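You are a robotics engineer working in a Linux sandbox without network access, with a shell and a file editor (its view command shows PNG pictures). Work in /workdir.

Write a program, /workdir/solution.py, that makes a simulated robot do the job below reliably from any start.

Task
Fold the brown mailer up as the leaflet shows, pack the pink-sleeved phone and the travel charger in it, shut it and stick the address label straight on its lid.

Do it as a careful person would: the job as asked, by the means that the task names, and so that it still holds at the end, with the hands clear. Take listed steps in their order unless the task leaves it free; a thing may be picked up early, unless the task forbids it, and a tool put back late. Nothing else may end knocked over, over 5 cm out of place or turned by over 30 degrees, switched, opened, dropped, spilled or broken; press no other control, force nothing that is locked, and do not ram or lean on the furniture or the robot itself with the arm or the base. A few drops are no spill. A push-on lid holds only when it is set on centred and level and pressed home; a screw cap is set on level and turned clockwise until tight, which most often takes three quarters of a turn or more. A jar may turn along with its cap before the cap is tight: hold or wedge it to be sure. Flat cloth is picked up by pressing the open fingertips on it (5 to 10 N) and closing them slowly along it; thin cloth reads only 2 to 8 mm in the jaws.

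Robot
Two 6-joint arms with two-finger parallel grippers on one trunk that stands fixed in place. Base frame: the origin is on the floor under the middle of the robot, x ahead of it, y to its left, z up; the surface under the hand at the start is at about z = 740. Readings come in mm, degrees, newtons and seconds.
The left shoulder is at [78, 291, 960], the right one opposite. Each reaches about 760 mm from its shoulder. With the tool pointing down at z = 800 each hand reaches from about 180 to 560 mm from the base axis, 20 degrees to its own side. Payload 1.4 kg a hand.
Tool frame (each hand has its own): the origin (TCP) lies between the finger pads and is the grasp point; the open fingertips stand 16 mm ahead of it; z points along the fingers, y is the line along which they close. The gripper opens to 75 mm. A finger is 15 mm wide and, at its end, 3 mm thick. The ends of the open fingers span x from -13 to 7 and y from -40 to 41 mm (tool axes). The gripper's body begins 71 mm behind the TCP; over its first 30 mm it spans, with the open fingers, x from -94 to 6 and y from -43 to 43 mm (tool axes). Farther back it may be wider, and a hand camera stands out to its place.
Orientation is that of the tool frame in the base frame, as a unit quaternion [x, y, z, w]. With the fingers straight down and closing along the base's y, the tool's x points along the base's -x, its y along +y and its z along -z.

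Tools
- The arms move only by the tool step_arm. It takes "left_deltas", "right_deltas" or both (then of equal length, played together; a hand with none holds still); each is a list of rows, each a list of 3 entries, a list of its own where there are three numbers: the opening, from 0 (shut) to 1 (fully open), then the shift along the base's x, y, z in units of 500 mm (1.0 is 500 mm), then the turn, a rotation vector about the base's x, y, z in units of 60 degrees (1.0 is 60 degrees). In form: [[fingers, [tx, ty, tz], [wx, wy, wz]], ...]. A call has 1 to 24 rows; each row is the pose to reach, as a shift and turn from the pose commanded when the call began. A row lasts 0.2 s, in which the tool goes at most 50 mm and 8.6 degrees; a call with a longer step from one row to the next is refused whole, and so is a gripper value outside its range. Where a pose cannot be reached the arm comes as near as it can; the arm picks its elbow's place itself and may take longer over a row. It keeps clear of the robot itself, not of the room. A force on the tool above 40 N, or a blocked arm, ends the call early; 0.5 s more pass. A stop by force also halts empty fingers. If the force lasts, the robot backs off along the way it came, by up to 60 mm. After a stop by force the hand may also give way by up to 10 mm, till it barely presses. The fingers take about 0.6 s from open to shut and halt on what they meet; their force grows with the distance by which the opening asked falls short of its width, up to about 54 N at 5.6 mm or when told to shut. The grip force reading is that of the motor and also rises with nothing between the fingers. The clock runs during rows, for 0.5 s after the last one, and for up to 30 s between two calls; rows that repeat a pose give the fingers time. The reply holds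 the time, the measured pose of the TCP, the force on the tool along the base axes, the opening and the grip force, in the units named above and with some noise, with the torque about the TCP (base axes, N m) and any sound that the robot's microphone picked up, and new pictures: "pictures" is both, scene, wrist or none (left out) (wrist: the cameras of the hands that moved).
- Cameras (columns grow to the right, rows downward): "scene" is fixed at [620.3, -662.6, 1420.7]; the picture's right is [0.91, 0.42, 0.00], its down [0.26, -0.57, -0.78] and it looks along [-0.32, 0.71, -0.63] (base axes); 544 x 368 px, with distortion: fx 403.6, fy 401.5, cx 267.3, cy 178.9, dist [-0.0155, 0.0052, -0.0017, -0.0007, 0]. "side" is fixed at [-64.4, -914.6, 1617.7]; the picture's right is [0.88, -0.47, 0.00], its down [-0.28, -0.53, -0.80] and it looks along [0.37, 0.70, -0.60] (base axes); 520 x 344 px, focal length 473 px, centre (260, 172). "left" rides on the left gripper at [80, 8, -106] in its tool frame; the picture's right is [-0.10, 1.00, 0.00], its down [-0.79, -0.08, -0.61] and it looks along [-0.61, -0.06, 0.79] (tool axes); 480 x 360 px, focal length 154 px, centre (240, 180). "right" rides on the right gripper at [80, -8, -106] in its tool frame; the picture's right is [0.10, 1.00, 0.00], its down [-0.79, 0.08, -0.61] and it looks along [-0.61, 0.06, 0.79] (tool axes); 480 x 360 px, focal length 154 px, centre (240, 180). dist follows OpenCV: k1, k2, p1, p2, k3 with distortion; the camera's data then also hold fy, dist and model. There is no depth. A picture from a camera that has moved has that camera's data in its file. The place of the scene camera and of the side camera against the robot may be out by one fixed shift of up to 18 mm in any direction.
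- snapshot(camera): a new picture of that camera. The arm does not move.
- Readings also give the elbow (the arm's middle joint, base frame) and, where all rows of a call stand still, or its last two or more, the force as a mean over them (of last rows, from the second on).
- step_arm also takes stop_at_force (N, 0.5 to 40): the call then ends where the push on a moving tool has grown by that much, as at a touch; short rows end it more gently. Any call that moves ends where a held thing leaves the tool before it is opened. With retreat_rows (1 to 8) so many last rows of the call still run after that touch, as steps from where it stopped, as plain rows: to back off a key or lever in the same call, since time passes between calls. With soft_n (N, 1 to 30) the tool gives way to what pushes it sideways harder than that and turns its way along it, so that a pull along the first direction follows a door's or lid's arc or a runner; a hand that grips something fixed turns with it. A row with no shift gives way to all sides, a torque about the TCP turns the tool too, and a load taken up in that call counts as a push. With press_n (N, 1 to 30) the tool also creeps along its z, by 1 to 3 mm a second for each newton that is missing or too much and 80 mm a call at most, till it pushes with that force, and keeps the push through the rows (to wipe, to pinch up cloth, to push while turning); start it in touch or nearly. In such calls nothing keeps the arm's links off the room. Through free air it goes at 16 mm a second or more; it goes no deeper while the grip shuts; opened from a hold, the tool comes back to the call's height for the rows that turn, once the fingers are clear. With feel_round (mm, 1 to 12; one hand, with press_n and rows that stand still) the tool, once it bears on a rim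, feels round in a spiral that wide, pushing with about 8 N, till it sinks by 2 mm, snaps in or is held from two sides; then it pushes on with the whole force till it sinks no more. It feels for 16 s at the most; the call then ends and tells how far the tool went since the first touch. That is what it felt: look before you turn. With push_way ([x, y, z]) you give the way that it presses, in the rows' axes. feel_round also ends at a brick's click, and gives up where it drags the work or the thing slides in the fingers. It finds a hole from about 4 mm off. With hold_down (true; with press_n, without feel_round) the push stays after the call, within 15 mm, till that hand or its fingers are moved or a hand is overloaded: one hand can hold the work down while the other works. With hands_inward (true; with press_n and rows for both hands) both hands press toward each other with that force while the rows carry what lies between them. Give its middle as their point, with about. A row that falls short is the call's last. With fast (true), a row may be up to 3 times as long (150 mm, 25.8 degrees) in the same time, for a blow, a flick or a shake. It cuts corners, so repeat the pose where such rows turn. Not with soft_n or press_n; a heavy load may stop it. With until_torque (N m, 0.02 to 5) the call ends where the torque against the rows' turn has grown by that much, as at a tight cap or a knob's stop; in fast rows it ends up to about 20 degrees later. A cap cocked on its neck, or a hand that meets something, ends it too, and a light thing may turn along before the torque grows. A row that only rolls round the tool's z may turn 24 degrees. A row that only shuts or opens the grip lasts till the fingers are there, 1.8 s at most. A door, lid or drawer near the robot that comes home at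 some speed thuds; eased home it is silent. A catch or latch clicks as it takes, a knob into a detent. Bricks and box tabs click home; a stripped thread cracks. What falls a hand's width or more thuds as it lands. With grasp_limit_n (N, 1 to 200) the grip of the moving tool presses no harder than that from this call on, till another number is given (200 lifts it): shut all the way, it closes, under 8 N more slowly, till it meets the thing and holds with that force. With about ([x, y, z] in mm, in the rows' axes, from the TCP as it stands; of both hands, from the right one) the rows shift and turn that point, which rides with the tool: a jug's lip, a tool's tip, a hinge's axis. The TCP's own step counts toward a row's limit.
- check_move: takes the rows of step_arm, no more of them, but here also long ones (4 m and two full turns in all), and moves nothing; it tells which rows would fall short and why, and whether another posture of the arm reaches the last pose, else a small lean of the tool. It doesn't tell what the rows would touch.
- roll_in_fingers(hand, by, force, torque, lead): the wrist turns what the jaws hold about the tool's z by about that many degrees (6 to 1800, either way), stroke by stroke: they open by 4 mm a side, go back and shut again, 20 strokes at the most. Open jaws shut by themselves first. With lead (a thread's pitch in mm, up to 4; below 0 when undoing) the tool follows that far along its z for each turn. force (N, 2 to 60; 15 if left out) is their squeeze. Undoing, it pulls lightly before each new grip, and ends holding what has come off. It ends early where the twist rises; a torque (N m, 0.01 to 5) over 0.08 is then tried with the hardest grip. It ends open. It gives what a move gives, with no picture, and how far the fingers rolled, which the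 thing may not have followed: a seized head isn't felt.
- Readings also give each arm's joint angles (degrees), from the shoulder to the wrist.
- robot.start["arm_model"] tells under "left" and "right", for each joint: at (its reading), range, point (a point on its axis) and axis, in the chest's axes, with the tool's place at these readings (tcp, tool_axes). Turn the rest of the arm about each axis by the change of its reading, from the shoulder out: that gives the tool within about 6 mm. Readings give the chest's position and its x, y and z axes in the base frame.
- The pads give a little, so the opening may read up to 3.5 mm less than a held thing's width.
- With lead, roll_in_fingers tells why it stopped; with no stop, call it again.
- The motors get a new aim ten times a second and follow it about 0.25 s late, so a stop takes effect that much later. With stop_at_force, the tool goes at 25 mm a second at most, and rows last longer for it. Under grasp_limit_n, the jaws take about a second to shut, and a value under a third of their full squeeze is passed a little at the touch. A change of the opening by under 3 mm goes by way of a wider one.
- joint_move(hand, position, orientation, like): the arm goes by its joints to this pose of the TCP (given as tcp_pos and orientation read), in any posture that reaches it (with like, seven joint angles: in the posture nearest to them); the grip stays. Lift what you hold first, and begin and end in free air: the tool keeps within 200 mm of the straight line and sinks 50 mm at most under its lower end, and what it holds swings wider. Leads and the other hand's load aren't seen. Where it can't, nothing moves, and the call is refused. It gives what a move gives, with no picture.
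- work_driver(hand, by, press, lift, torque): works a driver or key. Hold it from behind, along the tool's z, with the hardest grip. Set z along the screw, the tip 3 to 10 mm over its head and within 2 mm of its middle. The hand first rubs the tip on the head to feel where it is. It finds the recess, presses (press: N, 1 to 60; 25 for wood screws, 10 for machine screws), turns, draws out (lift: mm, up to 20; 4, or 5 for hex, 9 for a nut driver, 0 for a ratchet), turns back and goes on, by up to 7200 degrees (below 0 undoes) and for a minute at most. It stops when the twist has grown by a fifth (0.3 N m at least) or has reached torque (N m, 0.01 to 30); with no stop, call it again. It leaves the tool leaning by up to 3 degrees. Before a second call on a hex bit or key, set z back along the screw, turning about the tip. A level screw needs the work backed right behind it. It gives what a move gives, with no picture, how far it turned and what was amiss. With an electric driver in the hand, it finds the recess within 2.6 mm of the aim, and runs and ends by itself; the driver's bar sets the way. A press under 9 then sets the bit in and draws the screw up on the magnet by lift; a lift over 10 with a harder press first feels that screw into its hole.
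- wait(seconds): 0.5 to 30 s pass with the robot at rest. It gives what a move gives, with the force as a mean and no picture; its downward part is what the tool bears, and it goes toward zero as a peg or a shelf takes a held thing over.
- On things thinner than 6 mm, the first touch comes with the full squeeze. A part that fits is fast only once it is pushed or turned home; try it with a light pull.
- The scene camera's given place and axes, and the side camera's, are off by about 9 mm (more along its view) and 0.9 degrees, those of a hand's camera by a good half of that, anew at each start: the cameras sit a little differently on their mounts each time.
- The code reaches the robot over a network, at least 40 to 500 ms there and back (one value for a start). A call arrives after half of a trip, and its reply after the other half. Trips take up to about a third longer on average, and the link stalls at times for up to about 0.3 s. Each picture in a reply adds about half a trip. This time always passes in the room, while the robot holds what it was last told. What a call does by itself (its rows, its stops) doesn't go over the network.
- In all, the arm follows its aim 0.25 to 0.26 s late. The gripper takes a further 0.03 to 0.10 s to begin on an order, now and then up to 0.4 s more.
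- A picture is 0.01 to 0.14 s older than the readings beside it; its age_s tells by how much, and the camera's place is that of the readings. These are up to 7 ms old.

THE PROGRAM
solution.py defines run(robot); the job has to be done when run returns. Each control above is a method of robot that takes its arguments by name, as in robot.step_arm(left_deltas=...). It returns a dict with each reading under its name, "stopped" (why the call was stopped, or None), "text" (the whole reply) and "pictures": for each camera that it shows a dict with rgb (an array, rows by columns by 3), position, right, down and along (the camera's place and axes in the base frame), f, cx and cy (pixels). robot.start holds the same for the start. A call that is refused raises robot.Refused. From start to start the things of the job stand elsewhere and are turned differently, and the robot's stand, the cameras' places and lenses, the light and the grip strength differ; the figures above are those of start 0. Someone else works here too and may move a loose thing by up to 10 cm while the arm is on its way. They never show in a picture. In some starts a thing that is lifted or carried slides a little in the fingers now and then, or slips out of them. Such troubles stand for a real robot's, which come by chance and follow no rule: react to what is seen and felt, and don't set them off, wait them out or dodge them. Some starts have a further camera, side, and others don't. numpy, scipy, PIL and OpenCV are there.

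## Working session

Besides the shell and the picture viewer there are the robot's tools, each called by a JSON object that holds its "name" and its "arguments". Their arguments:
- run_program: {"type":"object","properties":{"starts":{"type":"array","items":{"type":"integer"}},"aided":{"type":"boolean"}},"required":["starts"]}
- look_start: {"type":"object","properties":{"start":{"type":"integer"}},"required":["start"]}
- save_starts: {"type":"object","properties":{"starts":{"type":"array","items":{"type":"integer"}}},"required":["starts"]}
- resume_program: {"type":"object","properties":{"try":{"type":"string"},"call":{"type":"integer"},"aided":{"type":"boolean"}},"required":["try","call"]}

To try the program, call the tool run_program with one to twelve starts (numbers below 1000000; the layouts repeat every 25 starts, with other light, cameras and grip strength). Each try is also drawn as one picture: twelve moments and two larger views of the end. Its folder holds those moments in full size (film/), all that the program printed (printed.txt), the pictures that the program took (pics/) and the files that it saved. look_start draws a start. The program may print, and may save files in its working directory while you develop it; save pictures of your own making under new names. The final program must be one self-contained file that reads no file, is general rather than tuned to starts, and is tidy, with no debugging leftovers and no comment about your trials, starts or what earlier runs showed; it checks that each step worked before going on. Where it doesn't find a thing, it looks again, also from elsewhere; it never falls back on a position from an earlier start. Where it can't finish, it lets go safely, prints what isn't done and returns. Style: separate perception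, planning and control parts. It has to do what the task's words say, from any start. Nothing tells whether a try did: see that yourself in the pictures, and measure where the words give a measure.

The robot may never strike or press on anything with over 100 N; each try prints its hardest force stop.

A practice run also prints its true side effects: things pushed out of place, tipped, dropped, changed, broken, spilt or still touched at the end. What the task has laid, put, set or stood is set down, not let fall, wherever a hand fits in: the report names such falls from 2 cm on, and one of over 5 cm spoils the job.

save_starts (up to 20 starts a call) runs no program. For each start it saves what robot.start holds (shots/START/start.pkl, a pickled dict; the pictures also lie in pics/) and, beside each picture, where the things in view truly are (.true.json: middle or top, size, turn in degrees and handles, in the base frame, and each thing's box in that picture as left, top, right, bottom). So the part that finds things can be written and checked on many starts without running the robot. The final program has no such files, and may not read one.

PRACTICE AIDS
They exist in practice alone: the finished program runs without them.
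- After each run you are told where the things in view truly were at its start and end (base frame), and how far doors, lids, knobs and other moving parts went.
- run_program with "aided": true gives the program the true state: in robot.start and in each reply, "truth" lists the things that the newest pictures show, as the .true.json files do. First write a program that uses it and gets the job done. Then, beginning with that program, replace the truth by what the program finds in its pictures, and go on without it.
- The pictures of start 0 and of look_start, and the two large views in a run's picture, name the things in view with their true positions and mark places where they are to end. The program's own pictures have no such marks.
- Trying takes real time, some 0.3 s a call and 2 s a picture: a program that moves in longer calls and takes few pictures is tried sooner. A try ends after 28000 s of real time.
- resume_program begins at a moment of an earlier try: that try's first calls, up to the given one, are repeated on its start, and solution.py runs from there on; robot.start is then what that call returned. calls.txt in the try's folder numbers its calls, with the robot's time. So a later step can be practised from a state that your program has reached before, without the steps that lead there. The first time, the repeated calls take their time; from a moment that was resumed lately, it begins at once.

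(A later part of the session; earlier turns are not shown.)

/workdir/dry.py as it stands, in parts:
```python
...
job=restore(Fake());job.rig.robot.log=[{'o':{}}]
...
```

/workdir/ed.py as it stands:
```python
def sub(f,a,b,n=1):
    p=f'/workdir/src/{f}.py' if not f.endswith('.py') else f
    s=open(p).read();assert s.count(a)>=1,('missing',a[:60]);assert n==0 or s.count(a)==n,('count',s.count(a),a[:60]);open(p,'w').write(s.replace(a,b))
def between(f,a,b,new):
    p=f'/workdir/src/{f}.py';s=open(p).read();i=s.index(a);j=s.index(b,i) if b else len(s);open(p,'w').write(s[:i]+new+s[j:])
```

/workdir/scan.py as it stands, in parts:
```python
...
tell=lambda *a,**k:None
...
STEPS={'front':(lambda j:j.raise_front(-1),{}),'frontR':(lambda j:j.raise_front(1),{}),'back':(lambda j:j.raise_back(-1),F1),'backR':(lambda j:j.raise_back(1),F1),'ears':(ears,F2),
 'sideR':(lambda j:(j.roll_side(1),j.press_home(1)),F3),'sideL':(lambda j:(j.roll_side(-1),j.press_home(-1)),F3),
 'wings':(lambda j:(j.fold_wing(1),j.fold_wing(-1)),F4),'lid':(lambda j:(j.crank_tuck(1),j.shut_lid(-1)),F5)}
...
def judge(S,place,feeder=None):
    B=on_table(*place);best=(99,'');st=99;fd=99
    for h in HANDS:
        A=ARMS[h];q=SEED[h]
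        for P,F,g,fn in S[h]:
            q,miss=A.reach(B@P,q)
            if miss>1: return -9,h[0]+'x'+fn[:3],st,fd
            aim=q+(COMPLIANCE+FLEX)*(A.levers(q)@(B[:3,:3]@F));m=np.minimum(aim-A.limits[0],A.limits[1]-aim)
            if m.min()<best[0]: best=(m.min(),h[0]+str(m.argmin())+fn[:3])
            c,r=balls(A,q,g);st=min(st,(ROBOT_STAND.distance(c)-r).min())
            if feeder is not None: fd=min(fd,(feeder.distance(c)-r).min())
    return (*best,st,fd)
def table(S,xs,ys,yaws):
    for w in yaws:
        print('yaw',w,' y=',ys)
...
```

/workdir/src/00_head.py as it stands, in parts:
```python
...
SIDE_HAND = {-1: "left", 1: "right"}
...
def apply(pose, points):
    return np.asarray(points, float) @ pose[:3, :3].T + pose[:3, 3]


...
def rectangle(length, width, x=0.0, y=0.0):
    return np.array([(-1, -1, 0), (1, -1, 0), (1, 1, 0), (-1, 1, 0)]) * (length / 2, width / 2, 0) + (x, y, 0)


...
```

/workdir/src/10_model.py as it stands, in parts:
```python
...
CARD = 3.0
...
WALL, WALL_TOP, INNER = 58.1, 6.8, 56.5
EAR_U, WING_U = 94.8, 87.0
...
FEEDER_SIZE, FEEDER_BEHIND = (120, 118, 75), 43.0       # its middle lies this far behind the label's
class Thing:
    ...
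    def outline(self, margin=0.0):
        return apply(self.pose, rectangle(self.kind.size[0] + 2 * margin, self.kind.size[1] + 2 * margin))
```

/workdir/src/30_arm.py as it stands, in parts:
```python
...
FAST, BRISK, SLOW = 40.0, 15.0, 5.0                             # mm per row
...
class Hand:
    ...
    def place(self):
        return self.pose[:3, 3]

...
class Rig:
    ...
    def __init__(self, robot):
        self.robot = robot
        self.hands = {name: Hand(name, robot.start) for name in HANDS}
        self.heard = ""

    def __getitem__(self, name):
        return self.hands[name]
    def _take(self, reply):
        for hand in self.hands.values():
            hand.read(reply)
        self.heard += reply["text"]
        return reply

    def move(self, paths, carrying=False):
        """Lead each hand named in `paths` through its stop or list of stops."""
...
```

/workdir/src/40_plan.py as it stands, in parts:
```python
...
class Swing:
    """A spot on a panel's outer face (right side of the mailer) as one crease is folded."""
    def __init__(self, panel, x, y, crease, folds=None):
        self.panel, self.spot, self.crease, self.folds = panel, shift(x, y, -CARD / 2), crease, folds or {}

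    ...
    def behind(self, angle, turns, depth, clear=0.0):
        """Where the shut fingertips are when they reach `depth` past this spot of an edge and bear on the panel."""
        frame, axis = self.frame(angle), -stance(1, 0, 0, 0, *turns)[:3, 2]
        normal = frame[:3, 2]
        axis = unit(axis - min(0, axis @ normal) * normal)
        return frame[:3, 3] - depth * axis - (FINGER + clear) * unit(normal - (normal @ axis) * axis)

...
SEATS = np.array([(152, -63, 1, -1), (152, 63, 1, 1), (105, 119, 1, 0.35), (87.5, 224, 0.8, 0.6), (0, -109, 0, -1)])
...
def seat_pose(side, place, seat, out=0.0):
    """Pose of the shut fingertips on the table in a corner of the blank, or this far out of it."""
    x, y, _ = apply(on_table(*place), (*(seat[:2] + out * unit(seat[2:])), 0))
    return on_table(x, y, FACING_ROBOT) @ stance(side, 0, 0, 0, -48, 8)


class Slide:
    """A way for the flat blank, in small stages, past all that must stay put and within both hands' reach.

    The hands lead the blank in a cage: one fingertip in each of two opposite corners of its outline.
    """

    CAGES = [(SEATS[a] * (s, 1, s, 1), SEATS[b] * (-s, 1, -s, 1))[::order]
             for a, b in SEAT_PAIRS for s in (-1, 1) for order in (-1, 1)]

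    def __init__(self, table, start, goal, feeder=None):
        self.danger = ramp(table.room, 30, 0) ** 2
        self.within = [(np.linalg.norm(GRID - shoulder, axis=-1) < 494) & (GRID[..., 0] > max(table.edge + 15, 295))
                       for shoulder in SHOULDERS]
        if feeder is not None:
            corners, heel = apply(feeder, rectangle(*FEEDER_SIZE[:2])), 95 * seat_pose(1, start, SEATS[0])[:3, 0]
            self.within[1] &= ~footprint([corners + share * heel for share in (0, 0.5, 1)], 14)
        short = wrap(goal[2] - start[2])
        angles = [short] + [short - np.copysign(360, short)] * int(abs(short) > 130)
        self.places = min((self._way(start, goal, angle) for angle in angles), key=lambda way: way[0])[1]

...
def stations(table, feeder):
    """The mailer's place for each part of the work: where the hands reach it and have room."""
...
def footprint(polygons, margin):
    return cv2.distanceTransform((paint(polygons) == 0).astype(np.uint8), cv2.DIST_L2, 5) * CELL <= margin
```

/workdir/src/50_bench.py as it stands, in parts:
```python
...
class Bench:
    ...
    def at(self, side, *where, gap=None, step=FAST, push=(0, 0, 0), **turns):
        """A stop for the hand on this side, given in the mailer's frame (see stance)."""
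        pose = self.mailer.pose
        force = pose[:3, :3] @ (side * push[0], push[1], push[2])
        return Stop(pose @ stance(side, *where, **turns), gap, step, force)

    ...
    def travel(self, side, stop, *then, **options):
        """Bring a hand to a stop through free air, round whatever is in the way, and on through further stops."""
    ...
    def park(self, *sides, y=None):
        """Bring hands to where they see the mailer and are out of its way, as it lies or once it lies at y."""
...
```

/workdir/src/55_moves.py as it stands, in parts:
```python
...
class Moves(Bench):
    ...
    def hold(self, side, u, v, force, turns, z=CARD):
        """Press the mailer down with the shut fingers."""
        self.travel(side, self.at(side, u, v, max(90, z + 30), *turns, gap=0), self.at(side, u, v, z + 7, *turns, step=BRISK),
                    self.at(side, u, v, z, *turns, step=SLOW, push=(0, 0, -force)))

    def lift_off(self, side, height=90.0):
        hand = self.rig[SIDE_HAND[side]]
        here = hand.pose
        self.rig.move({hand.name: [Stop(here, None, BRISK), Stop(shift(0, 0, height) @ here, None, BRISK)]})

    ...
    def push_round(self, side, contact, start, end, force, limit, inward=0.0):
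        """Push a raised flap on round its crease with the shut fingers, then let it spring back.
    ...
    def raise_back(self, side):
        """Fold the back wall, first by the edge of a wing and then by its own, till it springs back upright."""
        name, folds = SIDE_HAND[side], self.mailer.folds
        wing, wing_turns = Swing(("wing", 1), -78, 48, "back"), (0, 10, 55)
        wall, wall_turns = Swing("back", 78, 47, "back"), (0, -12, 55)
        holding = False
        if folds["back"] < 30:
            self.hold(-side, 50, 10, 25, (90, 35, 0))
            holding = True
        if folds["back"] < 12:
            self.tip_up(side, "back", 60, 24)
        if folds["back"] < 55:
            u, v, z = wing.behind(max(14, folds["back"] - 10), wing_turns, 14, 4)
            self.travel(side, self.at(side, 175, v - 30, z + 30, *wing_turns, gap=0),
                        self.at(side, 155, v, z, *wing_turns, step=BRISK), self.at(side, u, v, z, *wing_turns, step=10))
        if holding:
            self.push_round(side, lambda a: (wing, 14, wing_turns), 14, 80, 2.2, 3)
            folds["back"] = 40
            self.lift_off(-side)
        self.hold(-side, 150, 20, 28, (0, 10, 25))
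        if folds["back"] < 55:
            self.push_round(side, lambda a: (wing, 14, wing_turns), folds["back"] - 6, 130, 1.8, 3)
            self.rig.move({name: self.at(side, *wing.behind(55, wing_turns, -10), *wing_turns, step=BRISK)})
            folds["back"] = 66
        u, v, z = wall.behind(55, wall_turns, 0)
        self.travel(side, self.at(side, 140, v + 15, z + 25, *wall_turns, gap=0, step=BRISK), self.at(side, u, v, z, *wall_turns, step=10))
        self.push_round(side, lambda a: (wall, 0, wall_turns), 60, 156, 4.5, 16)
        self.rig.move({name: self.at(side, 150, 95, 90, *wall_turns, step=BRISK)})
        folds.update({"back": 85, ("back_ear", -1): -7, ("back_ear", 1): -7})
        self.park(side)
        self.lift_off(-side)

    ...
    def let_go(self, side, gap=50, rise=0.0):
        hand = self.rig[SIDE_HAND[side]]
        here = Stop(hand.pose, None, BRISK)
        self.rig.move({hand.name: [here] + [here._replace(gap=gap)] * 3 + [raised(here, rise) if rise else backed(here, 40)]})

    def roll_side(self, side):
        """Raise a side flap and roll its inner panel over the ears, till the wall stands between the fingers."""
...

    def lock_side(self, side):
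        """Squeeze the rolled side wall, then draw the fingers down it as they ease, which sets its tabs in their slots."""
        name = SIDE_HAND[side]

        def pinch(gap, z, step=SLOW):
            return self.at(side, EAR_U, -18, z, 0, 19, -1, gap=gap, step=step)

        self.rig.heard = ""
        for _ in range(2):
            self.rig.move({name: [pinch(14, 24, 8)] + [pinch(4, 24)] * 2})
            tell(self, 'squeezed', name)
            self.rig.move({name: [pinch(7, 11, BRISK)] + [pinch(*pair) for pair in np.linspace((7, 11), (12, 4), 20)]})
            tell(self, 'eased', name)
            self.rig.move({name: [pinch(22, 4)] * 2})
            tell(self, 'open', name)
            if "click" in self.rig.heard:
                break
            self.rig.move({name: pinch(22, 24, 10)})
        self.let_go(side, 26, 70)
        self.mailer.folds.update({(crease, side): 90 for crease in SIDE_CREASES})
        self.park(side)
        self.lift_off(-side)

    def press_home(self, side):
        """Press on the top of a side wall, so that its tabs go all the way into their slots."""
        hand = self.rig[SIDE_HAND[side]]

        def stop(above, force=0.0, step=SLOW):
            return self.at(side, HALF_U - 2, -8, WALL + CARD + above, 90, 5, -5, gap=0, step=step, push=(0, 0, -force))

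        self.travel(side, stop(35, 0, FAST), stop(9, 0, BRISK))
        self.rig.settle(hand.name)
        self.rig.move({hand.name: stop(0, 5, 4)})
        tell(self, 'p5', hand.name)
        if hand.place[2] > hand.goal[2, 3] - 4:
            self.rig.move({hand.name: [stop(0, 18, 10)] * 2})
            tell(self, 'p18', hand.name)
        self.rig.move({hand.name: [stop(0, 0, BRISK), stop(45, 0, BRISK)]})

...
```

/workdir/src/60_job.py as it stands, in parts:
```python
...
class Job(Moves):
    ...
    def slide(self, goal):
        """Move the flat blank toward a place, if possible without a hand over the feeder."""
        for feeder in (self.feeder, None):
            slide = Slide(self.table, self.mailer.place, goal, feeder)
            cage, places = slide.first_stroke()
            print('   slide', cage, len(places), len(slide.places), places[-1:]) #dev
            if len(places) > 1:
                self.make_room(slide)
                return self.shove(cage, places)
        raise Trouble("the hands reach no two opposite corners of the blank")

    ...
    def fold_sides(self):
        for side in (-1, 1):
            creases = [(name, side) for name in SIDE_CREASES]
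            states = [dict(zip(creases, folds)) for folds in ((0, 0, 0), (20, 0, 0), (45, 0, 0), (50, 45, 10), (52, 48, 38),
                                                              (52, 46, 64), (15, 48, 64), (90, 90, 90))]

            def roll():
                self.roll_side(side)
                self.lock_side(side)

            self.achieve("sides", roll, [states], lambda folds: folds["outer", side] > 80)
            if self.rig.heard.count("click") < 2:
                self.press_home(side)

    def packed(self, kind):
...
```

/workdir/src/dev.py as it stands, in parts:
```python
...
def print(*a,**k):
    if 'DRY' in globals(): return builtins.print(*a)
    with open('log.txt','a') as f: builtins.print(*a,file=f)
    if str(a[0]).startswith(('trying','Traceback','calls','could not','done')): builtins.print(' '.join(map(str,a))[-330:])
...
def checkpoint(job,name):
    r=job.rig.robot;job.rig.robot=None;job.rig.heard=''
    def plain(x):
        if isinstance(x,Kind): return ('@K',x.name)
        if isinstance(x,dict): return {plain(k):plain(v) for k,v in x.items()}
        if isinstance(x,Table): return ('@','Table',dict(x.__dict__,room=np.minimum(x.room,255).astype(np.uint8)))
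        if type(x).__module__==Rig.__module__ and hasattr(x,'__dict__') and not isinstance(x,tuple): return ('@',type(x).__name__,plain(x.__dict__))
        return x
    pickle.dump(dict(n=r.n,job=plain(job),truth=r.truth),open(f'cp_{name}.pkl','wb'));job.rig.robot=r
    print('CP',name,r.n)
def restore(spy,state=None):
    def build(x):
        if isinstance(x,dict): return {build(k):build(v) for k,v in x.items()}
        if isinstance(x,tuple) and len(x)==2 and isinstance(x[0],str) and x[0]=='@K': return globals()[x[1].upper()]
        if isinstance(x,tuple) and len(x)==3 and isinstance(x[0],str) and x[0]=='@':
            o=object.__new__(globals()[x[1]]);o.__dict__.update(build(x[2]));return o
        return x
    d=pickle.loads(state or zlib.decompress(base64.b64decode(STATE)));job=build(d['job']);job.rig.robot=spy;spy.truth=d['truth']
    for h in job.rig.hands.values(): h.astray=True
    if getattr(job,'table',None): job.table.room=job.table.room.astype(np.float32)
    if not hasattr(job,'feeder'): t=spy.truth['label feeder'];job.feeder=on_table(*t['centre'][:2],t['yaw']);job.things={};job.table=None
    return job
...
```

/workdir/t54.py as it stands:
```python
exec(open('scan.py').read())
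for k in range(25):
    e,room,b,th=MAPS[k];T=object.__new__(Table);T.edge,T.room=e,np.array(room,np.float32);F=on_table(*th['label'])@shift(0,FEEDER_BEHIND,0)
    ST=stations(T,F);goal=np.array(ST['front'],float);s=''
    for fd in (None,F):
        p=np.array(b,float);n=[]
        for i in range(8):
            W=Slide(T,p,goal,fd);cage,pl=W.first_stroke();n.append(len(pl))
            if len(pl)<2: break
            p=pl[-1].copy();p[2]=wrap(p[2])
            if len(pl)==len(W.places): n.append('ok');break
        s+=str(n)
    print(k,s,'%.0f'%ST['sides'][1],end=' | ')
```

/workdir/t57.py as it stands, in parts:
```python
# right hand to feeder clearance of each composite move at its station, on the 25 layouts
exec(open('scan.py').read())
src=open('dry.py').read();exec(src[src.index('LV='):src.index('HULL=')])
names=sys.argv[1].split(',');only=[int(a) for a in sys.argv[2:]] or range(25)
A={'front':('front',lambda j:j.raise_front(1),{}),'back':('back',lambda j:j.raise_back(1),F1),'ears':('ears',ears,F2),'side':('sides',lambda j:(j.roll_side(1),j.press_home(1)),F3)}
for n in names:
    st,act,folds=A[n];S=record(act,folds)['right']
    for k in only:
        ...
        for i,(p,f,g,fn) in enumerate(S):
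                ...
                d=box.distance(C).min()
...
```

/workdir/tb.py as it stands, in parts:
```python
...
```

View /workdir/v/a.png

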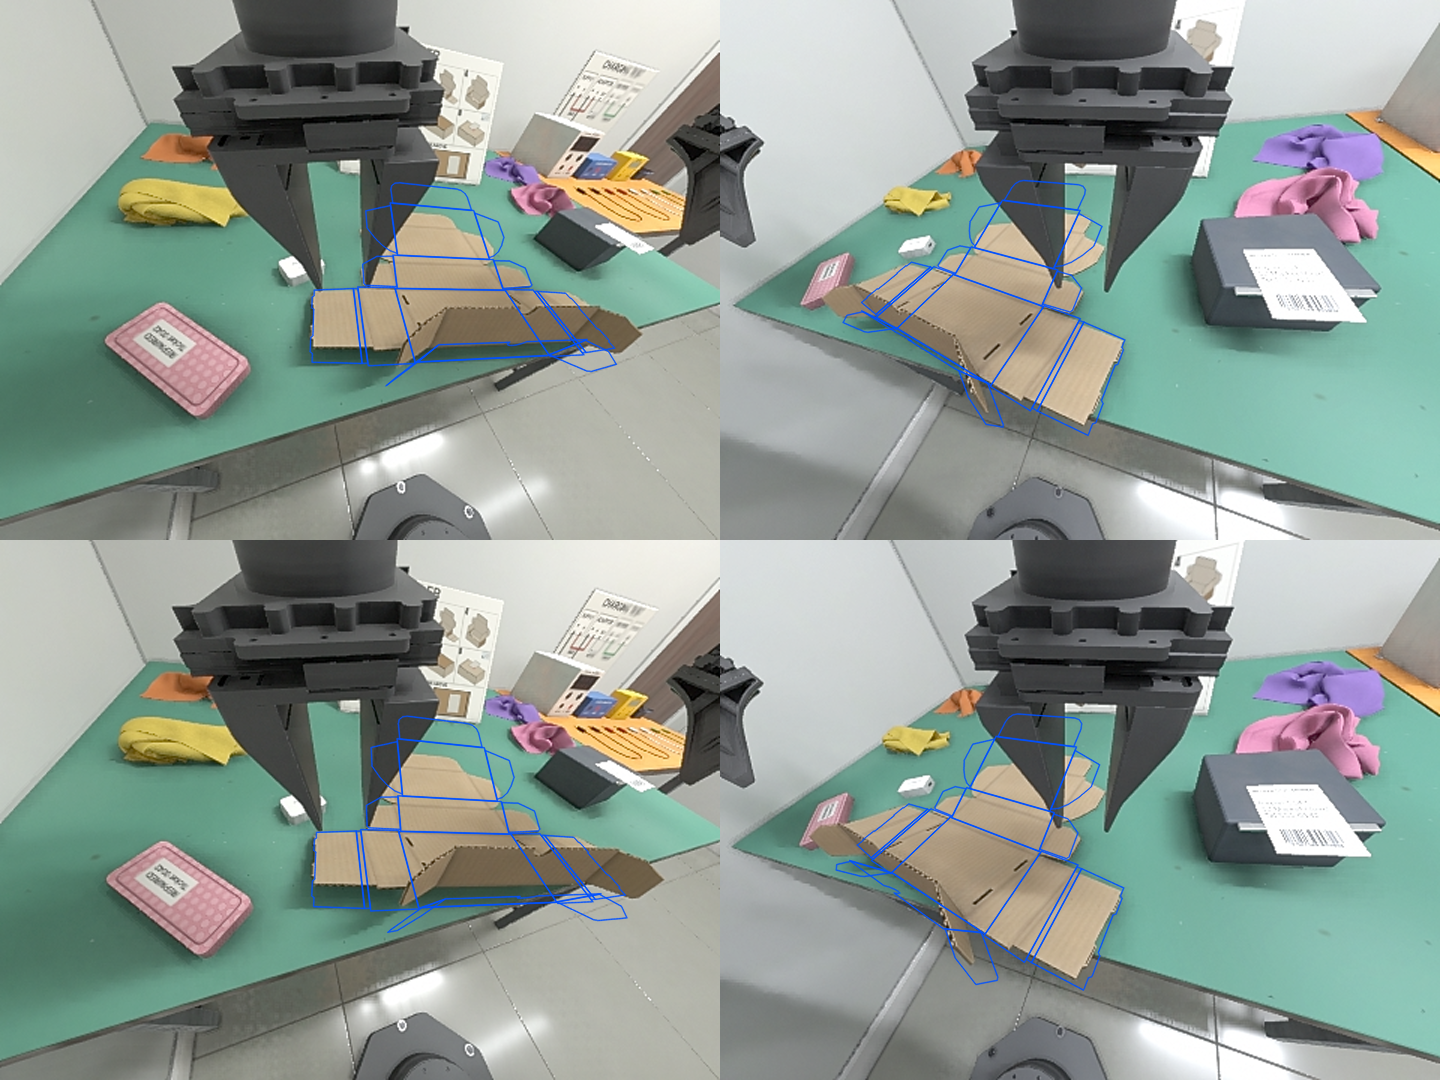

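```bash
cd /workdir && for s in 16 11 8; do echo "-- $s"; grep -n -A6 "slide" runs/078_start$s/log.txt | cut -c1-200 | head -16; done; python3 tb.py 78 16 78 85; python3 t54.py
```

```text
-- 16
12:   slide (array([152., -63.,   1.,  -1.]), array([-87.5, 224. ,  -0.8,   0.6])) 5 16 [[449.9 104.7 173.6]]
13-   again phone [1.  2.2 0.1] 80 1.0 1.0
14-grip l[286.4 -73.3 4.6] e[1.8 1.8 -1.4] F[-0. -0.2 0.9] g56 | 521,8,741 134 t0 
15-low l[366.7 -192.7 15.3] e[0.8 2.7 -0.7] F[-0.1 -0.3 0.1] g56 | 
16-set l[369.2 -191.4 6. ] e[3.3 4. -0. ] F[-0.3 -0.1 -2.3] g56 | 
17-   again phone [-1.2 -0.7 -0.8] 78 0.97 0.97
18-   again charger [3.  1.8 0.6] 78 0.97 0.97
--
28:   slide (array([  -0., -109.,   -0.,   -1.]), array([105. , 119. ,   1. ,   0.3])) 8 12 [[397.7  77.8 240.8]]
29-down l[ 1.3 -122. 0.1] e[1.3 -1. 0.1] F[-0.2 0.2 -2.1] g0 r[115.9 124.1 1.6] e[-0.4 1.1 1.6] F[0.1 -0.4 -2.5] g0 | 450,96,742 172 t0 
30-caged l[ 1.1 -120.7 0.4] e[ 1.1 -11.7 0.4] F[0.6 3.1 -3.1] g0 r[113.1 123.2 1.5] e[8.1 4.2 1.5] F[-1.6 -1.9 -3.4] g0 | 451,97,742 172 t0 
31-slid l[ -3.8 -104.4 1.8] e[-3.8 4.6 1.8] F[2.8 1.2 -3. ] g0 r[106.1 113.9 1.3] e[1.1 -5.1 1.3] F[-1.8 0.9 -3.2] g0 | 397,71,742 -124 t0 
32-FIT#105 [ 402.7 75.6 -122.8] in491 sh0.99 fo0.75 d[6.7 5.6 0.2]
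33:   slide (array([-152.,  -63.,   -1.,   -1.]), array([152.,  63.,   1.,   1.])) 6 6 [[400.   43.2 -80. ]]
34-down l[-161. -72.8 0.5] e[-0.5 -1.3 0.5] F[0.1 0.2 -2.3] g0 r[161.8 69.8 -0.6] e[1.3 -1.7 -0.6] F[-0.4 0.3 -2.4] g0 | 396,70,742 -123 t0 
35-caged l[-153.4 -69.3 0.8] e[-1.4 -6.3 0.8] F[1.8 1.9 -3.1] g0 r[147.8 62.9 0.5] e[-4.2 -0.1 0.5] F[-1.7 -0.2 -3. ] g0 | 397,72,742 -124 t0 
-- 11
12:   slide (array([-152.,   63.,   -1.,    1.]), array([152., -63.,   1.,  -1.])) 8 8 [[406.  169.9 -80. ]]
13-   again phone [0.5 1.1 0.1] 80 1.0 1.0
14-grip l[-380.6 218.5 4. ] e[0.1 -2.5 -2. ] F[-0.3 -0. 0.6] g56 | 477,48,741 -54 t0 
15-low l[-424.9 191.9 15.2] e[-1.2 -2.1 -0.8] F[0.1 0.2 -0.1] g56 | 
16-set l[-424.8 190.5 4.6] e[-1. -3.4 -1.4] F[-0. -0.1 -1.4] g56 | 
17-   again phone [-4.4  1.8  1. ] 80 1.0 1.0
18-   again charger [0. 0. 0.] 0 0.0 0.0
-- 8
12:   slide (array([-152.,   63.,   -1.,    1.]), array([   0., -109.,    0.,   -1.])) 2 5 [[446.9 -19.9 -67.9]]
13-   again phone [0. 0. 0.] 0 0.0 0.0
14-   found phone [385.8 284.8 -82.9] 80 1.31
15-   again phone [-2.1 -9.3 -0. ] 80 1.0 1.0
16-grip l[-314.2 89.6 4.4] e[-2.4 -1.3 -1.6] F[0.3 -0.3 1. ] g56 | 450,-41,741 -64 t0 
17-low l[-391.6 162.9 12.9] e[-0.2 -3.1 -3.1] F[-0. -0.1 2. ] g56 | 
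18-set l[-391.9 161.4 5. ] e[-0.6 -4.5 -1. ] F[0.1 0.1 -1.1] g56 | 
--
25:   slide (array([-152.,   63.,   -1.,    1.]), array([152., -63.,   1.,  -1.])) 5 5 [[400.   29.4 -80. ]]
26-down l[-163.3 68. 0. ] e[-2.8 -3.5 0. ] F[0.1 0.3 -2.3] g0 r[157.9 -74.9 -0.6] e[-2.6 -3.4 -0.6] F[0.3 -0.2 -1.3] g0 | 462,-13,742 -66 t0 
27-caged l[-161.8 66.6 0.6] e[-9.8 3.6 0.6] F[2.7 -1.2 -3.2] g0 r[147.7 -66.2 -0.5] e[-4.3 -3.2 -0.5] F[-0.7 0.7 -2. ] g0 | 462,-12,741 -66 t0 
28-slid l[-148.2 65.2 0.2] e[3.8 2.2 0.2] F[1.1 1. -1.8] g0 r[152.5 -57.8 0. ] e[0.5 5.2 0. ] F[-2.4 -0.7 -1.5] g0 | 416,30,742 -79 t0 
29-FIT#90 [405.6 27.3 -80.3] in403 sh0.98 fo0.61 d[-10.4 -3.7 -0.3]
30-edge r[124.4 -82.4 3. ] e[-0.1 -1.6 0.4] F[-7.2 0.4 -2.9] g45 | 416,31,741 -80 t0 
31-lifted r[116.2 -82.7 32.3] e[0.4 -1.9 -0.9] F[-6.4 0.2 -2.5] g45 | rfe=34
78 step set [462. 173. 763.] [0. 0. 2.] 0 [ 353. -202.  906.] [0. 0. 0.] 75 [(array([521.,   8., 741.]), 134.0)]
79 step set [462. 173. 763.] [ 0. -1. -1.] 0 [ 423. -224.  763.] [-1.  1.  1.] 0 [(array([521.,   8., 741.]), 134.0)]
80 step set [461. 173. 763.] [ 0. -0.  0.] 0 [ 424. -224.  763.] [0. 0. 0.] 0 [(array([521.,   8., 741.]), 134.0)]
81 step set [461. 173. 763.] [ 0.  0. -0.] 0 [ 425. -225.  763.] [ 0.  0. -1.] 0 [(array([521.,   8., 741.]), 134.0)]
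82 step set [461. 173. 763.] [2. 0. 0.] 0 [ 424. -223.  763.] [-0. -1.  0.] 0 [(array([521.,   8., 741.]), 134.0)]
83 step set [458. 174. 756.] [-1.  1.  4.] 0 [ 424. -225.  762.] [-2.  1.  7.] 0 [(array([521.,   8., 741.]), 134.0)]
84 step down [456. 162. 756.] [-1.  1.  1.] 0 [ 425. -210.  756.] [-0. -1.  0.] 0 [(array([520.,   8., 742.]), 134.0)]
85 step caged [314. 181. 757.] [2. 2. 2.] 0 [ 510. -138.  756.] [-2. -2.  0.] 0 [(array([457.,  97., 742.]), 170.0)]
0 [7, 3, 8, 5, 'ok'][7, 3, 8, 5, 'ok'] 64 | 1 [12, 'ok'][12, 'ok'] -10 | 2 [5, 'ok'][5, 'ok'] 35 | 3 [3, 'ok'][3, 'ok'] 51 | 4 [7, 6, 2, 3, 'ok'][7, 6, 2, 3, 'ok'] -10 | 5 [4, 'ok'][4, 'ok'] 110 | 6 [4, 9, 2, 'ok'][4, 9, 2, 'ok'] -10 | 7 [8, 5, 'ok'][8, 5, 'ok'] 132 | 8 [5, 'ok'][2, 5, 'ok'] 33 | 9 [5, 'ok'][5, 'ok'] 66 | 10 [5, 5, 'ok'][5, 5, 'ok'] -10 | 11 [8, 'ok'][8, 'ok'] 170 | 12 [8, 10, 2, 'ok'][8, 10, 2, 'ok'] -10 | 13 [6, 'ok'][6, 'ok'] 96 | 14 [7, 'ok'][7, 'ok'] -10 | 15 [7, 'ok'][7, 'ok'] 108 | 16 [5, 8, 5, 'ok'][5, 8, 5, 'ok'] 60 | 17 [3, 'ok'][3, 'ok'] 109 | 18 [6, 'ok'][6, 'ok'] -10 | 19 [5, 5, 'ok'][5, 5, 'ok'] 28 | 20 [5, 'ok'][5, 'ok'] -10 | 21 [10, 'ok'][10, 'ok'] -10 | 22 [7, 6, 5, 'ok'][7, 6, 5, 'ok'] 32 | 23 [5, 'ok'][5, 'ok'] 95 | 24 [5, 3, 'ok'][5, 3, 'ok'] 7 | 
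```

```bash
cd /workdir && cp -r src src_bak7 && cat > /tmp/e.py <<'E'
from ed import *
sub('40_plan','''    def __init__(self, table, start, goal, feeder=None):
''','''    def __init__(self, table, feeder, start, goal, margin):
''')
sub('40_plan','''        if feeder is not None:
            corners, heel = apply(feeder, rectangle(*FEEDER_SIZE[:2])), 95 * seat_pose(1, start, SEATS[0])[:3, 0]
            self.within[1] &= ~footprint([corners + share * heel for share in (0, 0.5, 1)], 14)
''','''        corners, heel = apply(feeder, rectangle(*FEEDER_SIZE[:2])), 95 * seat_pose(1, start, SEATS[0])[:3, 0]
        self.within[1] &= ~footprint([corners + share * heel for share in (0, 0.5, 1)], margin)
''')
sub('40_plan','''in each of two opposite corners of its outline.
''','''in each of two opposite corners of its outline.
    The right hand stays `margin` clear of the feeder.
''')
sub('60_job','''        """Move the flat blank toward a place, if possible without a hand over the feeder."""
        for feeder in (self.feeder, None):
            slide = Slide(self.table, self.mailer.place, goal, feeder)
''','''        """Move the flat blank toward a place, with as much room between hand and feeder as there is."""
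        for margin in (32, 14, -1):
            slide = Slide(self.table, self.feeder, self.mailer.place, goal, margin)
''')
sub('60_job',"print('   slide', cage,","print('   slide', margin, cage,")
sub('55_moves','''        wing, wing_turns = Swing(("wing", 1), -78, 48, "back"), (0, 10, 55)
        wall, wall_turns = Swing("back", 78, 47, "back"), (0, -12, 55)
        holding = False
''','''        wing, wall, wall_turns = Swing(("wing", 1), -78, 48, "back"), Swing("back", 78, 47, "back"), (0, -12, 55)

        def by_wing(fold):
            return wing, 14, (0, 10, np.interp(fold, (14, 35), (47, 55)))

        def under_wing(fold, depth, step, roll=None):
            turns = by_wing(fold)[2]
            return self.at(side, *wing.behind(fold, turns, depth, 4), *turns[:2], roll or turns[2], gap=0, step=step)

        holding = False
''')
between('55_moves','''            u, v, z = wing.behind(max(14, folds["back"] - 10), wing_turns, 14, 4)''','''        u, v, z = wall.behind(55, wall_turns, 0)''','''            first = max(14, folds["back"] - 10)
            self.travel(side, under_wing(first, -18, FAST, 41), under_wing(first, 14, 10))
        if holding:
            self.push_round(side, by_wing, 14, 80, 2.2, 3)
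            folds["back"] = 40
            self.lift_off(-side)
        self.hold(-side, 150, 20, 28, (0, 10, 25))
        if folds["back"] < 55:
            self.push_round(side, by_wing, folds["back"] - 6, 130, 1.8, 3)
            self.rig.move({name: under_wing(55, -10, BRISK)})
            folds["back"] = 66
''')
between('55_moves','''    def lock_side(self, side):''','''        self.let_go(side, 26, 70)''','''    def lock_side(self, side):
        """Squeeze the rolled side wall and stroke down it, which draws its tabs into their slots."""
        name = SIDE_HAND[side]

        def pinch(gap, z=24, load=0.0, step=8):
            return self.at(side, EAR_U, -18, z, 0, 19, -1, gap=gap, step=step, push=(0, 0, -load))

        for gap in (8.0, 7.5, 8.4, 7.8):
            self.rig.move({name: [pinch(14)] + [pinch(4)] * 2})
            tell(self, 'squeezed', name)
            self.rig.move({name: [pinch(gap)] * 2 + [pinch(gap, 5, 16, 6)] * 2})
            tell(self, 'eased', name)
            self.rig.move({name: [pinch(gap, 5, 0, 20)] + [pinch(14, 5)] * 2})
            tell(self, 'open', name)
            if self.rig.clicks() >= 2:
                break
''')
sub('30_arm','''        self.heard = ""

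    def __getitem__''','''        self.clicks = 0

    def __getitem__''')
sub('30_arm','''        self.heard += reply["text"]
''','''        self.clicks += reply["text"].count("click")
''')
sub('55_moves','self.rig.clicks() >= 2','self.rig.clicks >= 2')
sub('60_job','''            def roll():
                self.roll_side(side)
''','''            def roll():
                self.rig.clicks = 0
                self.roll_side(side)
''')
sub('60_job','''            if self.rig.heard.count("click") < 2:
                self.press_home(side)
''','''            for along in (-8, 12, -24):
                if self.rig.clicks < 2:
                    self.press_home(side, along)
''')
sub('55_moves','def press_home(self, side):','def press_home(self, side, along):')
sub('55_moves','HALF_U - 2, -8, WALL + CARD + above','HALF_U - 2, along, WALL + CARD + above')
sub('dev',";job.rig.heard=''","")
E
python3 /tmp/e.py; grep -n "heard" src/[0-9]*.py; sed -i 's/for fd in (None,F):/for fd in (14,32):/; s/Slide(T,p,goal,fd)/Slide(T,F,p,goal,fd)/' t54.py; python3 t54.py; sed -i 's/j.press_home(1)/j.press_home(1,-8)/; s/j.press_home(-1)/j.press_home(-1,-8)/' t57.py scan.py; python3 t57.py back,front,ears,side
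```

```text
0 [7, 3, 8, 5, 'ok'][7, 3, 8, 5, 'ok'] 64 | 1 [12, 'ok'][12, 'ok'] -10 | 2 [5, 'ok'][5, 'ok'] 35 | 3 [3, 'ok'][3, 'ok'] 51 | 4 [7, 6, 2, 3, 'ok'][7, 6, 2, 3, 'ok'] -10 | 5 [4, 'ok'][4, 'ok'] 110 | 6 [4, 9, 2, 'ok'][4, 9, 2, 'ok'] -10 | 7 [8, 5, 'ok'][8, 5, 'ok'] 132 | 8 [2, 5, 'ok'][3, 4, 'ok'] 33 | 9 [5, 'ok'][5, 'ok'] 66 | 10 [5, 5, 'ok'][5, 5, 'ok'] -10 | 11 [8, 'ok'][4, 4, 'ok'] 170 | 12 [8, 10, 2, 'ok'][8, 10, 2, 'ok'] -10 | 13 [6, 'ok'][6, 'ok'] 96 | 14 [7, 'ok'][7, 'ok'] -10 | 15 [7, 'ok'][7, 'ok'] 108 | 16 [5, 8, 5, 'ok'][3, 4, 7, 5, 'ok'] 60 | 17 [3, 'ok'][3, 'ok'] 109 | 18 [6, 'ok'][6, 'ok'] -10 | 19 [5, 5, 'ok'][5, 5, 'ok'] 28 | 20 [5, 'ok'][1] -10 | 21 [10, 'ok'][10, 'ok'] -10 | 22 [7, 6, 5, 'ok'][7, 6, 5, 'ok'] 32 | 23 [5, 'ok'][5, 'ok'] 95 | 24 [5, 3, 'ok'][5, 3, 'ok'] 7 | back 5 [ 477. -270.] [ 388.  110. -100.] {'crank': (30, 'j6', 6, (146, 76, 14)), 'raise_back': (17, 'body', 47, (140, 103, 62))}
back 8 [ 510. -335.] [ 388.   33. -100.] {'raise_back': (10, 'body', 47, (140, 103, 62)), 'push_round': (29, 'body', 23, (126, 183, 49))}
back 11 [ 476. -211.] [ 388.  170. -100.] {'raise_back': (30, 'body', 47, (140, 103, 62))}
back 13 [ 426. -293.] [ 388.   86. -100.] {'raise_back': (29, 'body', 47, (140, 103, 62))}
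ears 7 [ 286. -271.] [400.  57. -89.] {'fold_ear': (27, 'cam', 6, (117, -83, 30))}
ears 11 [ 476. -211.] [396. 117. -81.] {'fold_ear': (28, 'cam', 9, (99, -18, 28))}
ears 15 [ 401. -292.] [400.  45. -90.] {'fold_ear': (22, 'cam', 13, (107, -22, 28))}
ears 17 [ 373. -281.] [400.  45. -90.] {'fold_ear': (23, 'cam', 13, (107, -22, 28))}
side 0 [ 356. -323.] [400.  64. -90.] {'roll_side': (16, 'body', 10, (217, -21, 9))}
side 2 [ 369. -350.] [400.  35. -90.] {'roll_side': (15, 'body', 10, (217, -21, 9))}
side 3 [ 425. -351.] [400.  51. -90.] {'roll_side': (24, 'body', 10, (217, -21, 9))}
side 9 [ 398. -324.] [400.  66. -90.] {'roll_side': (28, 'body', 10, (217, -21, 9))}
side 11 [ 476. -211.] [400. 170. -90.] {'roll_side': (27, 'body', 10, (217, -21, 9))}
side 13 [ 426. -293.] [400.  96. -90.] {'roll_side': (30, 'body', 10, (217, -21, 9))}
side 15 [ 401. -292.] [400. 108. -90.] {'roll_side': (18, 'body', 10, (217, -21, 9))}
side 16 [ 384. -330.] [400.  60. -90.] {'roll_side': (11, 'body', 10, (217, -21, 9))}
side 17 [ 373. -281.] [400. 109. -90.] {'roll_side': (21, 'body', 10, (217, -21, 9))}
side 18 [ 439. -414.] [400. -10. -90.] {'roll_side': (29, 'body', 10, (217, -21, 9))}
side 19 [ 337. -355.] [400.  28. -90.] {'roll_side': (11, 'body', 10, (217, -21, 9))}
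side 22 [ 317. -362.] [400.  32. -90.] {'roll_side': (25, 'body', 10, (217, -21, 9))}
side 23 [ 391. -292.] [400.  95. -90.] {'roll_side': (19, 'body', 10, (217, -21, 9))}
side 24 [ 346. -395.] [400.   7. -90.] {'roll_side': (17, 'body', 10, (217, -21, 9))}
```

```bash
cd /workdir && python3 - <<'E'
from ed import *
sub('55_moves','self.at(side, 140, v + 15, z + 25','self.at(side, 124, v + 15, z + 25')
E
cat src/x31.py src/x37.py mk.py; cat > src/x38.py <<'E'
def experiment(job,r):
    job.mailer.place[:]=stations(job.table,job.feeder)['back'];job.raise_back(1)
    job.mailer.folds.update({(w+'_ear',s):90 for w in('front','back') for s in(-1,1)});job.mailer.place[:]=stations(job.table,job.feeder)['sides']
    job.lock_side(-1);job.press_home(-1,12);job.press_home(1,-24)
E
python3 mk.py x38 78_8 1 && python3 dry.py -c6 2>&1 | cut -c1-200 | tail -40
```

```text
def experiment(job,r):
    steps(job,0 if not STATE else 1)
def experiment(job,r):
    Hand.lag=property(lambda s:0)
    for side in (1,-1):
        job.mailer.folds.update({(c,side):a for c,a in zip(SIDE_CREASES,(52,46,64))})
        job.ignore=[c+'LR'[side>0] for c in SIDE_CREASES]
        job.roll_side(side);job.lock_side(side)
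import sys,glob,pickle,zlib,base64,re
# mk.py EXP [RUN CP]: build solution.py from the modules, the dev harness and an experiment
src=''.join(open(f).read() for f in sorted(glob.glob('src/[0-9]*.py')))
if sys.argv[1]!='final':
    st=[]
    for a,c in zip(sys.argv[2::2],sys.argv[3::2]):
        r=a.split('_');d=sorted(glob.glob(f'runs/{int(r[0]):03d}_*{"start"+r[1] if r[1:] else ""}'))[0];b=open(f'{d}/cp_{c}.pkl','rb').read();p=pickle.loads(b);print('resume',d[5:],p['n'])
        st.append((base64.b64encode(zlib.compress(b)).decode(),p['n'],[float(x) for h in ('left','right') for x in p['job'][2]['rig'][2]['hands'][h][2]['q']]))
    src+=open('src/dev.py').read()+f'\nSTATES={st}\nSTATE,N0=STATES[0][:2] if STATES else ("",0)\n'+open(f'src/{sys.argv[1]}.py').read()
else:
    src=''.join(l for l in src.splitlines(True) if not l.rstrip().endswith('#dev') and not l.strip().startswith('tell('))
    src=re.sub(r'\n{4,}','\n\n\n',src)
compile(src,'solution.py','exec');open('solution.py','w').write(src)
resume 078_start8 132
   push_round:1589 r 6 fin/wingR:0@2
   push_round:1601 r 11 fin/wingR:3@10
   push_round:1589 r 6 fin/wingR:0@1
   travel:1308 r 12 car/wingR:0@9 body/wingR:0@10 fin/wingR:0@11 fin/back:4@11 fin/back_earR:4@11 car/back_earR:6@11
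   push_round:1589 r 3 fin/back:0@0 fin/back_earR:0@0 fin/wingR:0@0 car/wingR:0@0 body/wingR:0@0 fin/lid:0@1
   push_round:1589 r 3 fin/back:0@0 fin/lid:0@0 fin/wingR:0@0 car/wingR:0@0 body/wingR:0@0 fin/back_earR:0@0
   push_round:1589 r 3 fin/back:0@0 fin/back_earR:0@0 fin/wingR:0@0 car/wingR:0@0 body/wingR:0@0 fin/lid:2@0
   push_round:1589 r 2 fin/back_earR:0@0 fin/wingR:0@0 car/wingR:0@0 body/wingR:0@0 car/back_earR:3@1
   push_round:1589 r 2 fin/back_earR:0@0 car/back_earR:0@0 fin/wingR:0@0 car/wingR:0@0 body/wingR:0@0
   push_round:1589 r 2 fin/back_earR:0@0 car/back_earR:0@0 car/wingR:0@0 body/wingR:0@0
   push_round:1589 r 1 fin/back_earR:0@0 car/back_earR:0@0 body/wingR:0@0
   push_round:1601 r 10 fin/back_earR:0@0 car/back_earR:0@0 body/wingR:0@0 car/wingR:0@1 fin/wingR:0@2 fin/back:0@6 fin/lid:0@7
   raise_back:1674 r 6 fin/wingR:0@0 car/wingR:0@0 body/wingR:2@0
   lock_side:1813 l 15 fin/wingL:0@0 car/wingL:0@1 body/lid:0@6 body/wingL:0@8 car/lid:0@8 fin/front_earL:0@13 body/tuck:1@6
   lock_side:1815 l 7 fin/front_earL:1@5 car/front_earL:2@5 fin/back_earL:3@5
   lock_side:1817 l 3 fin/front_earL:0@0 car/front_earL:0@0 fin/back_earL:0@0 car/lid:4@1 car/wingL:5@0
Traceback (most recent call last):
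  File "/workdir/dry.py", line 79, in <module>
    try: experiment(job,job.rig.robot);print('dry ok')
         ~~~~~~~~~~^^^^^^^^^^^^^^^^^^^
  File "solution.py", line 2404, in experiment
    job.lock_side(-1);job.press_home(-1,12);job.press_home(1,-24)
    ~~~~~~~~~~~~~^^^^
  File "solution.py", line 1819, in lock_side
    if self.rig.clicks >= 2:
       ^^^^^^^^^^^^^^^
AttributeError: 'Rig' object has no attribute 'clicks'
```

```bash
cd /workdir && sed -i "s/    for h in job.rig.hands.values(): h.astray=True/    job.rig.clicks=0\n    for h in job.rig.hands.values(): h.astray=True/" src/dev.py && python3 mk.py x38 78_8 1 && python3 dry.py -c8 2>&1 | cut -c1-200 | grep -v "push_round\|lock_side" | tail; sed -i 's/self.at(side, 124, v + 15/self.at(side, 140, v + 15/' solution.py;  python3 dry.py -c8 2>&1 | cut -c1-200 | grep "travel"; python3 mk.py x31
```

```text
resume 078_start8 132
   travel:1308 r 12 car/wingR:0@9 body/wingR:0@10 fin/wingR:0@11 fin/back:4@11 fin/back_earR:4@11 car/back_earR:6@11 fin/lid:8@11
   raise_back:1674 r 6 fin/wingR:0@0 car/wingR:0@0 body/wingR:2@0 fin/back:7@0 fin/back_earR:8@0
   let_go:1744 l 9 car/front_earL:2@0 fin/front_earL:2@0 fin/back_earL:2@0 car/lid:4@1 car/wingL:5@0
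   press_home:1835 l 3 j5/tuck:3@2 fin/topL:4@2 fin/outerL:6@2 fin/innerL:6@2
   press_home:1838 l 2 j5/tuck:7@0 fin/topL:8@0
   travel:1308 r 19 j5/OTHER:3@15 body/OTHER:8@17 car/OTHER:10@16
   press_home:1835 r 3 j5/OTHER:3@2 body/OTHER:8@0
   press_home:1838 r 2 j5/OTHER:4@0 body/OTHER:8@0
   press_home:1840 r 4 j5/OTHER:2@1 body/OTHER:5@1 car/OTHER:6@3
dry ok
   travel:1308 r 13 car/wingR:0@11 body/wingR:0@11 fin/wingR:0@12 fin/back:4@12 fin/back_earR:4@12 car/back_earR:6@12 fin/lid:8@12
   travel:1308 r 19 j5/OTHER:3@15 body/OTHER:8@17 car/OTHER:10@16
```

```bash
cd /workdir && python3 - <<'E'
from ed import *
sub('60_job','''            for along in (-8, 12, -24):
                if self.rig.clicks < 2:
                    self.press_home(side, along)
''','''            for along in (-8, -26, 0):
                if self.rig.clicks < 2:
                    self.press_home(side, along)
            self.park(side)
''')
E
python3 mk.py x31
```

```text
(no output)
```

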